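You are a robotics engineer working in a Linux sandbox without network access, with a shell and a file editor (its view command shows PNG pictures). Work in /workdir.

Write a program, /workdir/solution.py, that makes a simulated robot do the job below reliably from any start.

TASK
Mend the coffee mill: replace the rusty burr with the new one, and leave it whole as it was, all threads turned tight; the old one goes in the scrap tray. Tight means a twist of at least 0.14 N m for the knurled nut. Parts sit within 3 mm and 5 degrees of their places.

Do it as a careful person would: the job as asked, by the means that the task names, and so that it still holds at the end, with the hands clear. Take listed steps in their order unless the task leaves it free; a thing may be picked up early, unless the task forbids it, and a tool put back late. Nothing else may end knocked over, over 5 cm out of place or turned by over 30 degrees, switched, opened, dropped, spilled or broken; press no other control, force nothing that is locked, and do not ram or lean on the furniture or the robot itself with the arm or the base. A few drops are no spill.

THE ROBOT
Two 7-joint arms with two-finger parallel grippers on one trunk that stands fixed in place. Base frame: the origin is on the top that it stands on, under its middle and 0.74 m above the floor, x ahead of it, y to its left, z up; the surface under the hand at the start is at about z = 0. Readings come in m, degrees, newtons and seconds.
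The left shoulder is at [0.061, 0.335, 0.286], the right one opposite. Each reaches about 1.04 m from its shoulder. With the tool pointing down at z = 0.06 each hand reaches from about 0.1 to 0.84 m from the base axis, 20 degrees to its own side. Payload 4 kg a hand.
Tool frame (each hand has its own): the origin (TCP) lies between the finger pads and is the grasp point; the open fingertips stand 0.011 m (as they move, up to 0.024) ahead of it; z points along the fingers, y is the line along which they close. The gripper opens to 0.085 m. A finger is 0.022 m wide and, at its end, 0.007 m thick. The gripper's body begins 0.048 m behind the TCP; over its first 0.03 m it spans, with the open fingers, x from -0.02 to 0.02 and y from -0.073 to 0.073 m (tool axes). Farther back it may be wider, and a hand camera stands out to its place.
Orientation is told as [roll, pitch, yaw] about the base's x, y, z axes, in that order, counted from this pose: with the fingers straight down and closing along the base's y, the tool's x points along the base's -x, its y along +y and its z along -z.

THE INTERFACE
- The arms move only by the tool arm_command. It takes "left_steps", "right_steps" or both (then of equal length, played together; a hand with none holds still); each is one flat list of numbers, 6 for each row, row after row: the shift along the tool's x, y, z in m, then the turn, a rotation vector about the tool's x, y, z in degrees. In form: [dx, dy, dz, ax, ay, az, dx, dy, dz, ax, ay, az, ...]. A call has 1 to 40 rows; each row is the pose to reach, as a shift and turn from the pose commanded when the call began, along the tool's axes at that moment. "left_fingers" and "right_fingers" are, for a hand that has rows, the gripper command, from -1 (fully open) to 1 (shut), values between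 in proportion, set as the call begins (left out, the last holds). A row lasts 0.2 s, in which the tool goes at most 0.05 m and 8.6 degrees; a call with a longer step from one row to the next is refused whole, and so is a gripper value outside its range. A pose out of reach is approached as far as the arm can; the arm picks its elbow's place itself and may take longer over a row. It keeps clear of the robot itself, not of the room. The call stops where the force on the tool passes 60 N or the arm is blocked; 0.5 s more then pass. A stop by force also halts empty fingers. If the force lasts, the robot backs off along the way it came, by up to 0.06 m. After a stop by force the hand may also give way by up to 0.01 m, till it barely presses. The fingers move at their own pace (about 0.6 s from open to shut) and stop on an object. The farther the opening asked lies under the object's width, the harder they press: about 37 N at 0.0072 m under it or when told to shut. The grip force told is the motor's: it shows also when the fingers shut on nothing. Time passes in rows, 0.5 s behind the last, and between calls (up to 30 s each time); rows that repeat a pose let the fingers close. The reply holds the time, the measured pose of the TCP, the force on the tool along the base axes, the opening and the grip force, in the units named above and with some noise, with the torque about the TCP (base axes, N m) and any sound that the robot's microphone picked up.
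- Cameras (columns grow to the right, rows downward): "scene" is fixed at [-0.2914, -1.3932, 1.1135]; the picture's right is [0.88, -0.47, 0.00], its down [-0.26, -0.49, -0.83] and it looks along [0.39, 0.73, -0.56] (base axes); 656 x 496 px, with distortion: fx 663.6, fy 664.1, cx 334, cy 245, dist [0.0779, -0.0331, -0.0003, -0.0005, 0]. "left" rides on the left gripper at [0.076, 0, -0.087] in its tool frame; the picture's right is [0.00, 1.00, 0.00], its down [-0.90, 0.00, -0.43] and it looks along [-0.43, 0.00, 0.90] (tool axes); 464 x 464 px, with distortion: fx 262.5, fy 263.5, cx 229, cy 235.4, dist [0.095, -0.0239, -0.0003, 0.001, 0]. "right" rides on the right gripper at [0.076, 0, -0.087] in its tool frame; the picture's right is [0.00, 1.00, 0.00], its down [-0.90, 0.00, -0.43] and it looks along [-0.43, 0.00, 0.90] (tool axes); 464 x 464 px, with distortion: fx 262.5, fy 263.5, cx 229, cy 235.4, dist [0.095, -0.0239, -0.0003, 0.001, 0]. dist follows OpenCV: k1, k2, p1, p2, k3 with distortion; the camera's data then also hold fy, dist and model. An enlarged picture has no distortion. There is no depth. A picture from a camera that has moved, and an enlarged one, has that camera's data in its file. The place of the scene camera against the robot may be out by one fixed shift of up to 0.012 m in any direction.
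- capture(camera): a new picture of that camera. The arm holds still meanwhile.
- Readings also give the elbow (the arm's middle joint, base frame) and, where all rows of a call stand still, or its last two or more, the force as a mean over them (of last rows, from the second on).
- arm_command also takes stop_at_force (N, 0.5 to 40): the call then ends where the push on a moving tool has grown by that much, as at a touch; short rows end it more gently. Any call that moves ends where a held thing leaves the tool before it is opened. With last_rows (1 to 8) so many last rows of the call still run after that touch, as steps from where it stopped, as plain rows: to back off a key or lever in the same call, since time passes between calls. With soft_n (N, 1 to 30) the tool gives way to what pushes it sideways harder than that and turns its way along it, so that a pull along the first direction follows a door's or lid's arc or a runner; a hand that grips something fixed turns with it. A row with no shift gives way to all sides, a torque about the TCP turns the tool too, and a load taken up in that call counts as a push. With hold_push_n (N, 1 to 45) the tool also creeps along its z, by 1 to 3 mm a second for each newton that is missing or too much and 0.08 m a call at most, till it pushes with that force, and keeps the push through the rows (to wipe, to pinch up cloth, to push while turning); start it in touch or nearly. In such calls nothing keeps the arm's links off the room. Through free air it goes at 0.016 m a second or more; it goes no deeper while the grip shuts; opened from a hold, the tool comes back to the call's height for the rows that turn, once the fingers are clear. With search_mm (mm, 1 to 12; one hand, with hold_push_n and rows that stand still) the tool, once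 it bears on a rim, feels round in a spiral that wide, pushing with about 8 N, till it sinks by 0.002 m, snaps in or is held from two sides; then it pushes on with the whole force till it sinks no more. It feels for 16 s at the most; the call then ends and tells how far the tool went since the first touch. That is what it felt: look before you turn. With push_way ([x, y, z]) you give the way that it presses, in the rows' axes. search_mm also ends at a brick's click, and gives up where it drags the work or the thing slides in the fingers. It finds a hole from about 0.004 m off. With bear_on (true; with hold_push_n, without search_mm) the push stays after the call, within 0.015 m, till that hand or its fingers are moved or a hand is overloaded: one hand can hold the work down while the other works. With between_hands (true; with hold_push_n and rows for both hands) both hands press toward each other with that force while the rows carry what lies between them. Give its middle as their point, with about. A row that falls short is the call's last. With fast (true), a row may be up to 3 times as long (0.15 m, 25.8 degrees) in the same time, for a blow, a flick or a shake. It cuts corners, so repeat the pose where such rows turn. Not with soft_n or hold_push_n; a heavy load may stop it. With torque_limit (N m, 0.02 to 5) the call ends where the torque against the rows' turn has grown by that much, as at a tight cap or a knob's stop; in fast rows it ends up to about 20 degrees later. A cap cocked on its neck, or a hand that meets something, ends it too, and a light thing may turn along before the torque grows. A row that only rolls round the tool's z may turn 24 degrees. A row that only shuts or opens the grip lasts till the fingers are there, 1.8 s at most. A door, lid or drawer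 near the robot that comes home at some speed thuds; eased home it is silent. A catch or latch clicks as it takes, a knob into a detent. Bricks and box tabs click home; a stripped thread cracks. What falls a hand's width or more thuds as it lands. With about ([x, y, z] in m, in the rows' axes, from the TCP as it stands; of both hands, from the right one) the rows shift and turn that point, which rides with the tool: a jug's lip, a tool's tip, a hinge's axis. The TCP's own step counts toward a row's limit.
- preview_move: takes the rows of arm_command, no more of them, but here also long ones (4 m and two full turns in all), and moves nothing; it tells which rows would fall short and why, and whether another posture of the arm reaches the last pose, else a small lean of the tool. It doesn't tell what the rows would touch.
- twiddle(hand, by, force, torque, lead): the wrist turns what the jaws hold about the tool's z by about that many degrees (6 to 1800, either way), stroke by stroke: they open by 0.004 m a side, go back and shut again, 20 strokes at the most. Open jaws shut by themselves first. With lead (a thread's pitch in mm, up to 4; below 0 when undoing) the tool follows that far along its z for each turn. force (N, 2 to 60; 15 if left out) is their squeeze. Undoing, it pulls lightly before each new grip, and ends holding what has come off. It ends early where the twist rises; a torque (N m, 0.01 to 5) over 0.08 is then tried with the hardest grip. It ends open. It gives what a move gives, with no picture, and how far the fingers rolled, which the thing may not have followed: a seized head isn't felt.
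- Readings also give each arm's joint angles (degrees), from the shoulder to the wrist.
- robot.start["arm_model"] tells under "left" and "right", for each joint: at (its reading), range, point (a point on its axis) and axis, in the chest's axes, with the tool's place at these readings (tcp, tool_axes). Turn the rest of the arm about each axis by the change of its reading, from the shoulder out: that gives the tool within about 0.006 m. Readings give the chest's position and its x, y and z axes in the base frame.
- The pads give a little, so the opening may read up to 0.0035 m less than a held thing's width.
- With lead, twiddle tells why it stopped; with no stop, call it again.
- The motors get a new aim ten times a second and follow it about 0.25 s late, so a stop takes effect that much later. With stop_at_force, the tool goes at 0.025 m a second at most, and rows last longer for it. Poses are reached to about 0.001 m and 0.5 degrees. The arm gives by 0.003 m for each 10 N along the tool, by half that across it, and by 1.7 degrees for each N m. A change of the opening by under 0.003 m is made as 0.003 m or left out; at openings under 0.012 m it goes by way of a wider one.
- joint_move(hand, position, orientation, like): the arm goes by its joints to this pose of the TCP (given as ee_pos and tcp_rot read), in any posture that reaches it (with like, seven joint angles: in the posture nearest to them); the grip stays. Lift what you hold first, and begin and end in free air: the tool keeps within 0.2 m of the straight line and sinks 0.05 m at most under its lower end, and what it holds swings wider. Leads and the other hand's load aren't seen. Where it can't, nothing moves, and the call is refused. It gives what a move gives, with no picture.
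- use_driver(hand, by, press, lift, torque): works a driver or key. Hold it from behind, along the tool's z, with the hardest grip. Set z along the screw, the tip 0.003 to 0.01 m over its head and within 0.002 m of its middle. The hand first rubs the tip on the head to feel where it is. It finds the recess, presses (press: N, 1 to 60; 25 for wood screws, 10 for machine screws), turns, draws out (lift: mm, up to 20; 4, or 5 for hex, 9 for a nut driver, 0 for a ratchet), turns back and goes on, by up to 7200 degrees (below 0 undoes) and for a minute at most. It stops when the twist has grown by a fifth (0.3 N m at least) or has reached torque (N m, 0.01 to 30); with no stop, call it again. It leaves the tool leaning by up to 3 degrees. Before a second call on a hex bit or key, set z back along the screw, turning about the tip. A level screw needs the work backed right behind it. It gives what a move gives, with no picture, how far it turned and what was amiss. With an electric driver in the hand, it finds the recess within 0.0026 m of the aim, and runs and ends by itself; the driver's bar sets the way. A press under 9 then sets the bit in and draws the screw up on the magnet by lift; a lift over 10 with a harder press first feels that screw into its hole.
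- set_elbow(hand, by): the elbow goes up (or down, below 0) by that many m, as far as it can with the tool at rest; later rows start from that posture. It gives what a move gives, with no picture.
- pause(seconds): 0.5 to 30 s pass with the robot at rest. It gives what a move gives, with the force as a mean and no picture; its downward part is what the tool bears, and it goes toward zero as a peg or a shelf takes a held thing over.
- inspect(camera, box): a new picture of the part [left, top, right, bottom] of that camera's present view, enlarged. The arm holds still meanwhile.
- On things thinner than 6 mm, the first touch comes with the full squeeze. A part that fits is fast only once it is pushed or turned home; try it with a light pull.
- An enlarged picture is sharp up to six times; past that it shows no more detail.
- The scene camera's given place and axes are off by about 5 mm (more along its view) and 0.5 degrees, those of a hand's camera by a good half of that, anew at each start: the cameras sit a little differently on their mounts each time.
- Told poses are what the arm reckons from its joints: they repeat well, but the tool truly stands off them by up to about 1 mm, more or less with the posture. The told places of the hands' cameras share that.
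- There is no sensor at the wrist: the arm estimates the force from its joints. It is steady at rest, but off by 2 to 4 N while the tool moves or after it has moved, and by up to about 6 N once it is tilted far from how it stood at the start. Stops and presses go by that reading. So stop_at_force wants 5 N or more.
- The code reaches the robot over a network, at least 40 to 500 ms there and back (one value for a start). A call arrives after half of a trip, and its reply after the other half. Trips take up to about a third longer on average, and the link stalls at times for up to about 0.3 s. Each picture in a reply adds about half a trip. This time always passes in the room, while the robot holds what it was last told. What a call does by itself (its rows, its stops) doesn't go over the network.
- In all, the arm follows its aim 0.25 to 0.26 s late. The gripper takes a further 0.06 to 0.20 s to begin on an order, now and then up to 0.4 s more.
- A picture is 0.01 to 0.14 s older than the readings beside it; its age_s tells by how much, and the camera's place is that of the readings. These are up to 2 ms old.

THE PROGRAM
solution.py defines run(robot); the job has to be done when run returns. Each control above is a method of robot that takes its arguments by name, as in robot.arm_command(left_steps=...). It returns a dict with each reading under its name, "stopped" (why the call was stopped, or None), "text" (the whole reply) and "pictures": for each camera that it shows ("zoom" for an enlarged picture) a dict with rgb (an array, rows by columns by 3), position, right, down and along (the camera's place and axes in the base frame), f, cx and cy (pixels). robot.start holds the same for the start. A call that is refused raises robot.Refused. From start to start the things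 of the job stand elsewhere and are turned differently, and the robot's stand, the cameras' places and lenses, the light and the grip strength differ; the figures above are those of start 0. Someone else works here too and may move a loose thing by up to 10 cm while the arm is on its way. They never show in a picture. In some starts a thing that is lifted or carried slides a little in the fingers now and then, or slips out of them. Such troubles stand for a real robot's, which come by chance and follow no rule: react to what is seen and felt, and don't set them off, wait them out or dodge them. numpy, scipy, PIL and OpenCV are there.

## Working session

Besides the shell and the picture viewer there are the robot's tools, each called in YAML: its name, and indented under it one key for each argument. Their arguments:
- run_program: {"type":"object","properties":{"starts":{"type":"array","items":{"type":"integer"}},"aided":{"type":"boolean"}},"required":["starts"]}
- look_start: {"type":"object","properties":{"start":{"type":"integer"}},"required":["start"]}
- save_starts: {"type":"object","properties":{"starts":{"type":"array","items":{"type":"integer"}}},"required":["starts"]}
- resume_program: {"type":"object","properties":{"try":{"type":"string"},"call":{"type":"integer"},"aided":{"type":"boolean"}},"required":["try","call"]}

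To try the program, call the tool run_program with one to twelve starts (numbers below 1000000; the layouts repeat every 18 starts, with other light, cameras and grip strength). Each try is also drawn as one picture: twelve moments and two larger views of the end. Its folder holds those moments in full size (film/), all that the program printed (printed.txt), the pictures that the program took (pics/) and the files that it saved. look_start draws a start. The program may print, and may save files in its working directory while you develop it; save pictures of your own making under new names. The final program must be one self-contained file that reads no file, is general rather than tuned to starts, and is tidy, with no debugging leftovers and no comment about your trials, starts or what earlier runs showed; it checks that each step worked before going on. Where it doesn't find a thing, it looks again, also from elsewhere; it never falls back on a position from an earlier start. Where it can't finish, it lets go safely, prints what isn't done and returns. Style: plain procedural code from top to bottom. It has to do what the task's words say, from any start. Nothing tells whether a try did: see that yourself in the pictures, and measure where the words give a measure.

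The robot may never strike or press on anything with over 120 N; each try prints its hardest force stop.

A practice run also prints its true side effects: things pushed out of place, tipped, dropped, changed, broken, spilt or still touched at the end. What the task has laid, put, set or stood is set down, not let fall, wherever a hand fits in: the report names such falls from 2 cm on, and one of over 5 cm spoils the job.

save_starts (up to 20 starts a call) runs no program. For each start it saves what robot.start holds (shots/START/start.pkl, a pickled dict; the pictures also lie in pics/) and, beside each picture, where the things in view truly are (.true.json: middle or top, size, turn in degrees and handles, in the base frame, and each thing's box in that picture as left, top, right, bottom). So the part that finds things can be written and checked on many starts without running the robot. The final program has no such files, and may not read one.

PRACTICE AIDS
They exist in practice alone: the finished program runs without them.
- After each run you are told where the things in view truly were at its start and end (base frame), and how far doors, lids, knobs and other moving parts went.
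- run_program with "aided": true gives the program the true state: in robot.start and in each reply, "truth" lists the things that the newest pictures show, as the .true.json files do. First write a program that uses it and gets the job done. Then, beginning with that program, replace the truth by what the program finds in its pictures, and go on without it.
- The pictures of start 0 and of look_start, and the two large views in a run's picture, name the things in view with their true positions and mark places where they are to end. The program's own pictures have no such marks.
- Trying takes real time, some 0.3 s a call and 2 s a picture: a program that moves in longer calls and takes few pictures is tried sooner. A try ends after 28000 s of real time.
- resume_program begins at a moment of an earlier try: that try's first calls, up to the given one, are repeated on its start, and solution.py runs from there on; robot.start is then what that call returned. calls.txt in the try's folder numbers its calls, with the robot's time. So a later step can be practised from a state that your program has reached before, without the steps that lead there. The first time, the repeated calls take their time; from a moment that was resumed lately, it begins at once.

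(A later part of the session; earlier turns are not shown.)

```bash
cd /workdir; grep -v '#[0-9]' runs/021_start0/trace.txt | cut -c1-215
```

```text
> find_things []
  . travel [left [0.347, 0.17, 0.5] arr] -> None  t=8.6 
  . travel [right [0.347, -0.17, 0.5] arr] -> None  t=16.7 
  . travel [left [0.632, 0.15, 0.48] arr] -> None  t=19.7 
  . travel [right [0.632, -0.15, 0.48] arr] -> None  t=22.6 
  . travel [left [0.559, 0.567, 0.48] arr] -> None  t=25.9 
  . travel [right [0.559, -0.567, 0.48] arr] -> None  t=28.8 
  . travel [left [0.17, 0.741, 0.48] arr] -> None  t=31.9 
  . travel [right [0.17, -0.741, 0.48] arr] -> None  t=35.1 
  > identify [mill [0.305, 0.0, 0.0]]
    . travel [right [0.279, -0.036, 0.34] arr] -> None  t=44.7 r T(278.2,-36.3,339.8 y-126 l0.5) F[1.0, -1.0, -0.1] o0.0852 g0.0 el0.70 
    . travel [right [0.269, 0.026, 0.34] arr] -> None  t=50.9 r T(268.4,26.2,339.8 y144 l0.0) F[0.7, -2.1, 0.8] o0.0852 g0.0 el0.69 
    . travel [right [0.341, -0.026, 0.34] arr] -> None  t=61.8 r T(341.5,-26.3,340.0 y-36 l0.0) F[-0.3, 1.1, -0.5] o0.0852 g0.0 el0.69 
      fit [P(307.1,-1.9,0.0 y68.6 t0.0) 0.7190] [ 0.  -0.  68.6] [-1.4 -1.3  9.9 -0.   0.1  0.1]
    . calibrate [right] -> True   | true 306,-2 z[0.0, 0.206] y-112.0 t0
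  < identify  -> True  t=61.8 r T(341.5,-26.3,340.0 y-36 l0.0) F[-0.3, 1.1, -0.5] o0.0852 g0.0 el0.69 
  > identify [new burr [0.2, 0.155, 0.0]]
    . travel [right [0.188, 0.112, 0.34] arr] -> None  t=70.0 r T(188.0,112.3,340.5 y-106 l0.3) F[0.1, 0.2, 1.1] o0.0852 g0.0 el0.68 
    . closer_look [right new burr P(200.0,155.0,0.0 y0.0 t0.0)] -> [P(200.9,154.9,0.0 y17.0 t0.0) 0.8939]   | true 200,155 z[0.0, 0.082] y-74.0 t0
  < identify  -> True  t=70.0 r T(188.0,112.3,340.5 y-106 l0.3) F[0.1, 0.2, 1.1] o0.0852 g0.0 el0.68 
  > identify [tray [0.78, -0.13, 0.0]]
    . travel [right [0.737, -0.142, 0.34] arr] -> None  t=75.9 r T(735.9,-142.1,339.9 y-164 l17.9) F[1.6, -1.0, 0.0] o0.0852 g0.1 el0.58 
    . closer_look [right tray P(780.0,-130.0,0.0 y0.0 t0.0)] -> [P(791.0,-130.3,0.0 y-9.8 t0.0) 0.9643]   | true 790,-130 zNone y-10.0 tNone
  < identify  -> True  t=75.9 r T(735.9,-142.1,339.9 y-164 l17.9) F[1.6, -1.0, 0.0] o0.0852 g0.1 el0.58 
< find_things  -> None  t=75.9 r T(735.9,-142.1,339.9 y-164 l17.9) F[1.6, -1.0, 0.0] o0.0852 g0.1 el0.58 
> take_off [nut]
  > undo_nut []
    > grasp [nut]
      . best_grip [nut None 0] -> [right T(0.0,0.0,26.0 y-10 l0.0)]  
      . travel [right [0.307, -0.002, 0.34] arr] -> None  t=81.8 r T(307.4,-1.8,339.9 y-122 l0.4) F[-1.3, -0.6, 0.4] o0.0852 g0.1 el0.69 
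      . closer_look [right mill P(307.1,-1.9,0.0 y-21.4 t0.0)] -> [P(307.7,-1.8,0.0 y-21.4 t0.0) 0.7921]   | true 306,-2 z[0.0, 0.206] y-112.0 t0
      . closer_look [right nut P(307.7,-1.8,196.0 y-111.9 t0.0)] -> [P(307.7,-1.7,196.0 y-111.9 t0.0) 0.8181]   | true 306,-2 z[0.196, 0.214] y-112.0 t0
      . closer_look [right mill P(307.7,-1.8,0.0 y-21.4 t0.0)] -> [P(307.5,-1.7,0.0 y-21.3 t0.0) 0.7281]   | true 306,-2 z[0.0, 0.206] y-112.0 t0
      . closer_look [right nut P(307.5,-1.7,196.0 y-111.8 t0.0)] -> [P(307.6,-1.6,196.0 y-111.8 t0.0) 0.8079]   | true 306,-2 z[0.196, 0.214] y-112.0 t0
      . lower [T(307.6,-1.6,222.0 y-122 l0.0)] -> -0.0006  t=87.5 r T(307.6,-1.5,221.4 y-122 l0.1) F[0.2, -0.6, 1.7] o0.046 g0.1 el0.68 
      . squeeze [nut] -> True  t=89.2 r T(307.2,-1.3,221.4 y-122 l0.1) F[-1.3, 0.8, 2.0] o0.0276 g36.4 el0.68 
    < grasp  -> None  t=89.2 r T(307.2,-1.3,221.4 y-122 l0.1) F[-1.3, 0.8, 2.0] o0.0276 g36.4 el0.68 
    . squeeze [nut] -> True  t=94.9 r T(306.5,-3.0,222.2 y124 l0.1) F[-1.4, -3.1, 0.5] o0.028 g30.9 el0.68 
    . stroke [220 0.1960] -> None  t=101.1 r T(306.1,-2.6,222.7 y-17 l0.2) F[-5.3, -3.7, 3.0] o0.028 g30.8 el0.68 
    . squeeze [nut] -> True  t=110.3 r T(306.3,-2.1,222.7 y124 l0.2) F[-6.0, -5.8, 3.7] o0.0272 g36.3 el0.68 
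    . stroke [220 0.1966] -> None  t=116.5 r T(307.2,-1.8,223.3 y-16 l0.4) F[-9.3, -7.2, 3.4] o0.0272 g36.3 el0.68 
    . squeeze [nut] -> True  t=125.2 r T(306.7,-1.5,223.2 y124 l0.1) F[-7.4, -5.7, 2.5] o0.0276 g30.0 el0.68 
    . stroke [220 0.1972] -> None  t=131.4 r T(305.9,-1.7,223.7 y-16 l0.2) F[-10.7, -6.3, 2.8] o0.0272 g29.8 el0.68 
    . squeeze [nut] -> True  t=141.1 r T(307.8,-2.1,223.8 y123 l0.1) F[-8.5, -6.3, 4.0] o0.0268 g36.7 el0.68 
    . stroke [220 0.1978] -> None  t=147.3 r T(306.9,-0.8,224.6 y-17 l0.3) F[-10.5, -6.5, 3.6] o0.0268 g36.3 el0.68 
    . squeeze [nut] -> True  t=157.1 r T(308.8,-2.3,224.5 y124 l0.3) F[-10.2, -5.3, 3.1] o0.0268 g36.0 el0.68 
    . stroke [220 0.1984] -> None  t=163.4 r T(306.4,-1.4,225.0 y-17 l0.2) F[-12.2, -4.3, 3.1] o0.0268 g36.1 el0.68 
    . squeeze [nut] -> True  t=172.4 r T(308.8,-1.9,224.6 y124 l0.5) F[-8.2, -5.2, 2.4] o0.028 g31.2 el0.68 
    . stroke [220 0.1991] -> None  t=178.6 r T(306.9,-1.0,225.5 y-16 l0.4) F[-9.6, -5.8, 2.7] o0.028 g30.7 el0.68 
    . squeeze [nut] -> True  t=188.4 r T(308.4,-2.7,225.9 y123 l0.2) F[-7.7, -5.4, 1.4] o0.0272 g35.9 el0.68 
    . stroke [220 0.1997] -> None  t=194.6 r T(306.3,-0.8,226.3 y-16 l0.3) F[-10.2, -5.8, 2.8] o0.0272 g35.9 el0.68 
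    . squeeze [nut] -> True  t=203.7 r T(308.6,-2.1,226.2 y123 l0.2) F[-7.5, -6.5, 2.3] o0.0276 g30.8 el0.68 
    . stroke [220 0.2003] -> None  t=210.0 r T(306.3,-1.6,226.5 y-16 l0.2) F[-10.7, -6.0, 0.4] o0.0276 g30.2 el0.68 
    . squeeze [nut] -> True  t=219.5 r T(308.7,-2.2,227.0 y124 l0.1) F[-8.4, -6.3, 2.2] o0.0276 g36.4 el0.68 
    . stroke [220 0.2009] -> None  t=225.7 r T(306.9,-0.7,227.5 y-17 l0.1) F[-10.5, -6.8, 3.0] o0.0272 g35.3 el0.68 
    . squeeze [nut] -> True  t=234.6 r T(308.3,-3.0,227.7 y124 l0.3) F[-7.6, -5.1, 2.7] o0.0272 g30.2 el0.68 
    . stroke [220 0.2015] -> None  t=240.8 r T(306.0,-1.3,228.3 y-17 l0.1) F[-9.2, -7.7, 3.5] o0.0272 g29.6 el0.68 
    . squeeze [nut] -> True  t=250.0 r T(308.8,-2.0,227.9 y124 l0.1) F[-7.3, -5.9, 3.5] o0.0268 g35.9 el0.68 
    . stroke [220 0.2018] -> None  t=256.2 r T(307.1,-0.9,227.9 y-17 l0.4) F[-9.1, -5.5, 3.6] o0.0268 g36.3 el0.68 
    . height_of [nut P(312.2,1.1,210.6 y-6.6 t0.7)] -> 0.2116   | true 313,1 z[0.21, 0.228] y-91.0 t1
    . height_of [mill P(307.5,-1.7,0.0 y-21.3 t0.0)] -> -0.0000   | true 307,-2 z[0.0, 0.206] y-111.0 t0
  < undo_nut  -> None  t=258.0 r T(311.9,0.9,236.6 y-17 l0.7) F[0.0, 0.2, -0.9] o0.0268 g36.3 el0.68 
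    fit [P(1.7,0.3,-1.5 y-0.0 t0.1) 0.7271] [-0.1  0.  -0. ] 
  . check_hold [] -> None   | true 313,1 z[0.21, 0.228] y-91.0 t1
    fit [P(1.5,0.6,-1.7 y-0.0 t0.2) 0.6958] [-0.2  0.1  0. ] 
  . check_hold [] -> None   | true 313,0 z[0.229, 0.248] y-91.0 t1
  > park []
    . parking_place [] -> P(450.0,100.0,0.0 y-120.0 t0.0)  
    . travel [right [0.45, 0.1, 0.34] arr] -> None  t=268.7 r T(449.7,99.6,339.6 y-130 l0.1) F[0.1, 0.2, 0.0] o0.0268 g36.1 el0.61 
      fit [P(-0.3,0.7,-2.0 y0.0 t0.5) 0.8594] [-0.3 -0.4 -0. ] 
    . check_hold [] -> None   | true 449,101 z[0.05, 0.068] y155.0 t0
    . lower [T(450.0,100.0,25.0 y-130 l0.0)] -> 0.0015  t=274.0 r T(450.5,100.3,26.5 y-130 l0.1) F[0.3, 0.9, 3.9] o0.0268 g36.7 el0.54 
    . release [0.0000] -> None  t=276.7 r T(450.1,100.0,91.0 y-130 l0.2) F[0.4, 0.7, -1.9] o0.0464 g0.1 el0.57 
    . closer_look [right nut P(450.5,100.3,0.0 y-120.1 t0.0)] -> [P(451.1,99.9,0.0 y-120.1 t0.0) 0.8832]   | true 449,100 z[0.0, 0.018] y155.0 t0
  < park  -> None  t=276.7 r T(450.1,100.0,91.0 y-130 l0.2) F[0.4, 0.7, -1.9] o0.0464 g0.1 el0.57 
< take_off  -> None  t=276.7 r T(450.1,100.0,91.0 y-130 l0.2) F[0.4, 0.7, -1.9] o0.0464 g0.1 el0.57 
> take_off [crank]
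  > grasp [crank]
    . best_grip [crank None 0] -> [right T(0.0,0.0,26.0 y-0 l0.0)]  
    . travel [right [0.307, -0.002, 0.34] arr] -> None  t=282.6 r T(307.8,-1.6,339.7 y-111 l0.2) F[0.2, -0.5, 1.4] o0.0464 g0.1 el0.69 
    . closer_look [right mill P(307.5,-1.7,0.0 y-21.3 t0.0)] -> [P(309.3,-0.5,0.0 y-21.1 t0.0) 0.6897]   | true 307,-2 z[0.0, 0.206] y-111.0 t0
    . closer_look [right crank P(309.3,-0.5,183.0 y-111.6 t0.0)] -> [P(308.6,-1.5,183.0 y-111.2 t0.0) 0.8754]   | true 291,-43 z[0.176, 0.223] y-111.0 t4
    . closer_look [right mill P(309.3,-0.5,0.0 y-21.1 t0.0)] -> [P(309.5,-0.4,0.0 y-20.9 t0.0) 0.5921]   | true 307,-2 z[0.0, 0.206] y-111.0 t0
    . closer_look [right crank P(308.8,-1.5,183.0 y-110.9 t0.0)] -> [P(308.8,-1.6,183.0 y-111.3 t0.0) 0.8411]   | true 291,-43 z[0.176, 0.223] y-111.0 t4
    . lower [T(308.8,-1.6,209.0 y-111 l0.0)] -> 0.0005  t=289.4 r T(309.6,-1.6,209.5 y-111 l0.3) F[0.9, -0.1, 1.1] o0.0424 g0.0 el0.68 
    . squeeze [crank] -> True  t=290.6 r T(308.6,-1.3,209.4 y-111 l0.2) F[-2.2, 0.3, 1.4] o0.024 g30.1 el0.68 
  < grasp  -> None  t=290.6 r T(308.6,-1.3,209.4 y-111 l0.2) F[-2.2, 0.3, 1.4] o0.024 g30.1 el0.68 
    fit [P(0.1,0.8,-0.7 y0.0 t2.6) 0.8103] [-0.1  2.6  0. ] 
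  . check_hold [] -> None   | true 292,-43 z[0.177, 0.223] y-111.0 t4
    fit [P(0.0,1.1,-1.2 y0.3 t2.9) 0.7750] [-0.3  2.9  0.3] 
  . check_hold [] -> None   | true 293,-44 z[0.215, 0.261] y-111.0 t4
  > park []
    . parking_place [] -> P(343.7,-248.3,0.0 y140.0 t0.0)  
    . travel [right [0.344, -0.248, 0.34] arr] -> None  t=299.7 r T(343.9,-248.5,340.0 y140 l0.1) F[-0.5, 0.3, 0.8] o0.024 g30.3 el0.71 
      fit [P(0.7,-0.7,-1.6 y0.5 t2.5) 0.8818] [0.2 2.5 0.5] 
    . check_hold [] -> None   | true 308,-218 z[0.044, 0.089] y140.0 t4
    . lower [T(343.7,-248.3,25.0 y140 l0.0)] -> 0.0014  t=305.0 r T(344.0,-248.0,26.4 y140 l0.5) F[0.5, 0.5, 3.3] o0.024 g30.8 el0.64 
    . release [0.0000] -> None  t=307.5 r T(343.7,-248.0,91.5 y140 l0.2) F[0.2, 0.2, -0.1] o0.0416 g0.0 el0.68 
    . closer_look [right crank P(343.8,-248.0,0.0 y139.8 t0.0)] -> [P(344.5,-247.5,0.0 y140.5 t0.0) 0.8811]   | true 310,-219 z[0.0, 0.038] y140.0 t0
  < park  -> None  t=307.5 r T(343.7,-248.0,91.5 y140 l0.2) F[0.2, 0.2, -0.1] o0.0416 g0.0 el0.68 
< take_off  -> None  t=307.5 r T(343.7,-248.0,91.5 y140 l0.2) F[0.2, 0.2, -0.1] o0.0416 g0.0 el0.68 
> take_off [hopper]
  > grasp [hopper]
    . best_grip [hopper None 0] -> [right T(0.0,-50.7,72.5 y-0 l11.5)]  
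    . travel [right [0.262, 0.018, 0.34] arr] -> None  t=314.6 r T(261.9,18.0,339.8 y-112 l11.6) F[0.9, -0.3, -0.7] o0.0416 g0.1 el0.70 
    . closer_look [right mill P(309.5,-0.4,0.0 y-20.9 t0.0)] -> [P(309.4,-0.4,0.0 y-20.7 t0.0) 0.5863]   | true 307,-2 z[0.0, 0.206] y-111.0 t0
    . closer_look [right hopper P(309.4,-0.4,113.0 y-111.2 t0.0)] -> [P(309.5,-0.3,113.0 y-111.2 t0.0) 0.9577]   | true 308,-1 z[0.113, 0.176] y-111.0 t0
    . closer_look [right mill P(309.4,-0.4,0.0 y-20.7 t0.0)] -> [P(309.4,-0.1,0.0 y-20.7 t0.0) 0.5655]   | true 307,-2 z[0.0, 0.206] y-111.0 t0
    . closer_look [right hopper P(309.4,-0.0,113.0 y-111.2 t0.0)] -> [P(309.5,-0.0,113.0 y-111.2 t0.0) 0.8358]   | true 308,-1 z[0.113, 0.176] y-111.0 t0
    . lower [T(262.2,18.3,185.5 y-111 l11.5)] -> 0.0006  t=321.7 r T(261.8,18.3,186.1 y-111 l11.2) F[0.8, 0.7, 1.5] o0.0228 g0.1 el0.68 
    . squeeze [hopper] -> True  t=322.9 r T(261.5,18.3,185.9 y-111 l11.1) F[-0.6, 0.9, 0.7] o0.004 g32.8 el0.68 
  < grasp  -> None  t=322.9 r T(261.5,18.3,185.9 y-111 l11.1) F[-0.6, 0.9, 0.7] o0.004 g32.8 el0.68 
    fit [P(-0.5,1.2,-0.5 y-0.0 t1.3) 0.6510] [ 1.1 -0.8  0. ] 
  . check_hold [] -> None   | true 308,-1 z[0.112, 0.178] y-110.0 t1
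    fit [P(-1.2,1.0,-0.4 y0.0 t2.1) 0.4621] [1.6 1.4 0. ] 
  . check_hold [] -> None   | true 308,-1 z[0.22, 0.286] y-110.0 t1
  > park []
    . parking_place [] -> P(130.0,60.0,0.0 y180.0 t0.0)  
    . travel [right [0.13, 0.111, 0.34] arr] -> None  t=333.5 r T(130.4,110.8,340.3 y-180 l11.7) F[-0.3, 0.1, -0.4] o0.0036 g33.0 el0.66 
      fit [P(-0.7,0.4,-0.5 y0.0 t2.0) 0.4461] [1.8 0.9 0. ] 
    . check_hold [] -> None   | true 129,59 z[0.048, 0.115] y-179.0 t2
    . lower [T(130.0,110.7,71.5 y180 l11.5)] -> 0.0008  t=338.8 r T(129.4,111.5,72.3 y-180 l11.6) F[-0.4, 0.9, 3.0] o0.0036 g33.1 el0.60 
    . release [0.0000] -> None  t=341.6 r T(129.6,111.2,136.6 y-180 l11.4) F[0.3, 0.7, -1.5] o0.0228 g0.0 el0.62 
    . closer_look [right hopper P(129.6,60.7,0.0 y-179.9 t0.0)] -> [P(130.8,61.1,0.0 y-179.9 t0.0) 0.8241]   | true 129,61 z[0.0, 0.063] y-179.0 t0
  < park  -> None  t=341.6 r T(129.6,111.2,136.6 y-180 l11.4) F[0.3, 0.7, -1.5] o0.0228 g0.0 el0.62 
< take_off  -> None  t=341.6 r T(129.6,111.2,136.6 y-180 l11.4) F[0.3, 0.7, -1.5] o0.0228 g0.0 el0.62 
> scrap_rusty_burr []
  > grasp [rusty burr P(791.0,-130.3,4.0 y-9.8 t0.0)]
    . best_grip [rusty burr P(791.0,-130.3,4.0 y-9.8 t0.0) 0] -> [right T(0.0,0.0,65.0 y-20 l16.0)]  
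    . travel [right [0.309, -0.0, 0.34] arr] -> None  t=349.6 r T(309.3,0.0,341.0 y-131 l16.0) F[0.6, -1.8, 2.1] o0.0228 g0.1 el0.71 
    . closer_look [right mill P(309.4,-0.1,0.0 y-20.7 t0.0)] -> [P(309.2,-1.7,0.0 y-21.1 t0.0) 0.8289]   | true 307,-2 z[0.0, 0.206] y-111.0 t0
    . closer_look [right rusty burr P(309.2,-1.7,113.0 y-111.6 t0.0)] -> [P(309.2,-2.2,113.0 y-109.7 t0.0) 0.6682]   | true 308,-2 z[0.113, 0.195] y-111.0 t0
    . closer_look [right mill P(309.2,-1.7,0.0 y-21.1 t0.0)] -> [P(309.4,-1.5,0.0 y-21.1 t0.0) 0.7826]   | true 307,-2 z[0.0, 0.206] y-111.0 t0
    . closer_look [right rusty burr P(309.4,-2.0,113.0 y-109.7 t0.0)] -> [P(309.4,-2.1,113.0 y-112.9 t0.0) 0.6530]   | true 308,-2 z[0.113, 0.195] y-111.0 t0
    . lower [T(309.4,-2.1,178.0 y-133 l16.0)] -> 0.0005  t=356.7 r T(309.6,-2.0,178.5 y-133 l16.0) F[1.2, -0.4, 3.5] o0.0368 g0.1 el0.69 
    . squeeze [rusty burr] -> True  t=357.9 r T(308.9,-1.7,178.3 y-133 l16.0) F[-2.2, 1.2, 2.1] o0.0176 g27.1 el0.69 
  < grasp  -> None  t=357.9 r T(308.9,-1.7,178.3 y-133 l16.0) F[-2.2, 1.2, 2.1] o0.0176 g27.1 el0.69 
    fit [P(0.0,-0.3,0.8 y0.1 t1.2) 0.4932] [-1.2  0.   0.1] 
  . check_hold [] -> None   | true 308,-2 z[0.113, 0.195] y-111.0 t0
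    fit [P(-0.7,0.5,-0.2 y0.0 t0.9) 0.6611] [-0.3  0.8  0. ] 
  . check_hold [] -> None   | true 308,-3 z[0.221, 0.303] y-110.0 t1
  . travel [right [0.791, -0.13, 0.305] arr] -> None  t=366.9 r T(791.4,-130.4,305.7 y-170 l23.9) F[1.4, -0.7, -0.6] o0.0176 g27.1 el0.56 
  . closer_look [right tray P(791.0,-130.3,0.0 y-9.8 t0.0)] -> [P(791.3,-130.1,0.0 y-9.8 t0.0) 0.5282]   | true 790,-130 zNone y-10.0 tNone
    fit [P(-0.6,0.1,-0.4 y0.2 t0.9) 0.6422] [-0.   0.9  0.2] 
  . check_hold [] -> None   | true 789,-130 z[0.054, 0.137] y-147.0 t1
  . lower [T(791.3,-130.1,68.0 y-170 l16.0)] -> 0.0014  t=373.5 r T(791.4,-130.3,69.4 y-170 l15.7) F[0.2, 0.6, 3.4] o0.0176 g27.1 el0.47 
  . release [0.0040] -> None  t=376.2 r T(790.3,-130.7,132.9 y-170 l15.6) F[1.2, 0.4, -1.2] o0.0372 g0.1 el0.49 
  . closer_look [right rusty burr P(791.0,-130.3,4.0 y-149.9 t0.0)] -> [P(791.5,-130.2,4.0 y-144.5 t0.0) 0.7498]   | true 790,-130 z[0.004, 0.086] y-148.0 t0
< scrap_rusty_burr  -> None  t=376.2 r T(790.3,-130.7,132.9 y-170 l15.6) F[1.2, 0.4, -1.2] o0.0372 g0.1 el0.49 
> put_back [new burr]
  > grasp [new burr P(309.4,-1.5,113.0 y-111.6 t0.0) 90]
    . best_grip [new burr P(309.4,-1.5,113.0 y-111.6 t0.0) 90] -> [right T(0.0,0.0,65.0 y-110 l0.0)]  
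    . travel [right [0.201, 0.155, 0.34] arr] -> None  t=383.0 r T(200.5,154.8,341.1 y-93 l0.3) F[0.4, -0.7, 0.7] o0.0372 g0.0 el0.66 
    . closer_look [right new burr P(200.9,154.9,0.0 y17.0 t0.0)] -> [P(201.0,155.2,0.0 y16.8 t0.0) 0.8617]   | true 200,155 z[0.0, 0.082] y-74.0 t0
    . closer_look [right new burr P(201.0,155.2,0.0 y16.8 t0.0)] -> [P(201.0,155.0,0.0 y15.2 t0.0) 0.8180]   | true 200,155 z[0.0, 0.082] y-74.0 t0
    . lower [T(201.0,155.0,65.0 y-95 l0.0)] -> -0.0003  t=388.8 r T(201.2,154.9,64.7 y-95 l0.1) F[0.1, 0.2, 1.2] o0.0372 g0.1 el0.60 
    . squeeze [new burr] -> True  t=390.0 r T(201.0,154.8,64.6 y-95 l0.2) F[-0.8, -0.2, 3.3] o0.0176 g25.7 el0.60 
  < grasp  -> None  t=390.0 r T(201.0,154.8,64.6 y-95 l0.2) F[-0.8, -0.2, 3.3] o0.0176 g25.7 el0.60 
    fit [P(0.9,-0.1,0.4 y0.4 t0.8) 0.6688] [0.2 0.7 0.4] 
  . check_hold [] -> None   | true 201,155 z[0.0, 0.082] y-73.0 t1
    fit [P(0.9,0.4,0.3 y0.3 t0.8) 0.7273] [0.5 0.6 0.3] 
  . check_hold [] -> None   | true 201,156 z[0.05, 0.132] y-73.0 t1
  > put_on [90 0.1130]
      stop: stopped in row 4 (right hand): the held thing left the tool; the commanded pose is now the measured one
    ! travel Unfinished('the right hand did not get to [ 0.309 -0.002  0.326]: stopped in row 4 (right hand): the held thing left the tool; the commanded pose is now the measured one')
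    ! put_on Unfinished('the right hand did not get to [ 0.309 -0.002  0.326]: stopped in row 4 (right hand): the held thing left the tool; the commanded pose is now the measured one')
  ! put_back Unfinished('the right hand did not get to [ 0.309 -0.002  0.326]: stopped in row 4 (right hand): the held thing left the tool; the commanded pose is now the measured one')
cpu 13.000515551
```

```bash
cd /workdir && tail -32 runs/021_start5/trace.txt | cut -c1-215
```

```text
      #38 capture
      #39 inspect
      fit [P(0.9,0.0,-1.1 y-0.2 t2.7) 0.8995] [-0.   2.7 -0.2] 
    . check_hold [] -> None   | true 529,660 z[0.042, 0.087] y-140.0 t4
    . lower [T(563.7,688.3,25.0 y-140 l0.0)] -> 0.0005  t=326.1 l T(562.6,687.7,25.5 y-140 l0.2) F[-0.4, 0.5, -0.4] o0.0241 g31.3 el0.51 
    . release [0.0000] -> None  t=328.9 l T(563.1,688.1,90.3 y-140 l0.2) F[1.3, -0.5, -1.7] o0.0425 g0.0 el0.54 
      #40 inspect
    . closer_look [left crank P(562.5,687.6,0.0 y-140.1 t0.0)] -> [P(563.6,687.6,0.0 y-140.2 t0.0) 0.9681]   | true 531,661 z[0.0, 0.038] y-140.0 t0
  < park  -> None  t=328.9 l T(563.1,688.1,90.3 y-140 l0.2) F[1.3, -0.5, -1.7] o0.0425 g0.0 el0.54 
< take_off  -> None  t=328.9 l T(563.1,688.1,90.3 y-140 l0.2) F[1.3, -0.5, -1.7] o0.0425 g0.0 el0.54 
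> take_off [hopper]
  > grasp [hopper]
    . best_grip [hopper None 0] -> [left T(38.8,-32.6,72.5 y50 l11.5)]  
    . travel [left [0.608, 0.512, 0.34] arr] -> None  t=335.1 l T(609.1,512.5,341.7 y-158 l11.7) F[0.2, -0.4, 0.8] o0.0428 g0.0 el0.61 
      #41 inspect
    . closer_look [left mill P(627.0,464.5,0.0 y-27.4 t0.0)] -> [P(626.4,465.2,0.0 y-27.1 t0.0) 0.5141]   | true 626,466 z[0.0, 0.206] y153.0 t0
      #42 inspect
    . closer_look [left hopper P(626.4,465.2,113.0 y151.8 t0.0)] -> [P(626.8,464.9,113.0 y151.8 t0.0) 0.9268]   | true 627,466 z[0.113, 0.176] y153.0 t0
      #43 inspect
    . closer_look [left mill P(626.4,465.2,0.0 y-27.1 t0.0)] -> [P(626.7,465.4,0.0 y-26.7 t0.0) 0.5587]   | true 626,466 z[0.0, 0.206] y153.0 t0
      #44 inspect
    . closer_look [left hopper P(627.2,465.1,113.0 y152.2 t0.0)] -> [P(626.8,465.2,113.0 y152.2 t0.0) 0.8052]   | true 627,466 z[0.113, 0.176] y153.0 t0
    . lower [T(607.7,512.2,185.5 y-158 l11.5)] -> 0.0000  t=344.4 l T(607.6,512.4,185.5 y-158 l11.6) F[-0.3, 0.6, -0.4] o0.0224 g0.0 el0.60 
    . squeeze [hopper] -> True  t=345.8 l T(607.4,512.8,185.3 y-158 l11.3) F[-1.5, 0.6, 0.2] o0.0041 g34.6 el0.60 
  < grasp  -> None  t=345.8 l T(607.4,512.8,185.3 y-158 l11.3) F[-1.5, 0.6, 0.2] o0.0041 g34.6 el0.60 
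    #45 inspect
    fit [P(-0.4,0.5,-0.0 y0.0 t1.1) 0.6851] [ 0.6  1.  -0. ] 
  . check_hold [] -> None   | true 627,466 z[0.112, 0.177] y153.0 t1
    stop: stopped in row 7 (left hand): the held thing left the tool; the commanded pose is now the measured one
  ! check_hold Slipped('the hopper slipped out of the fingers')
  ! take_off Slipped('the hopper slipped out of the fingers')
cpu 9.797409923
```

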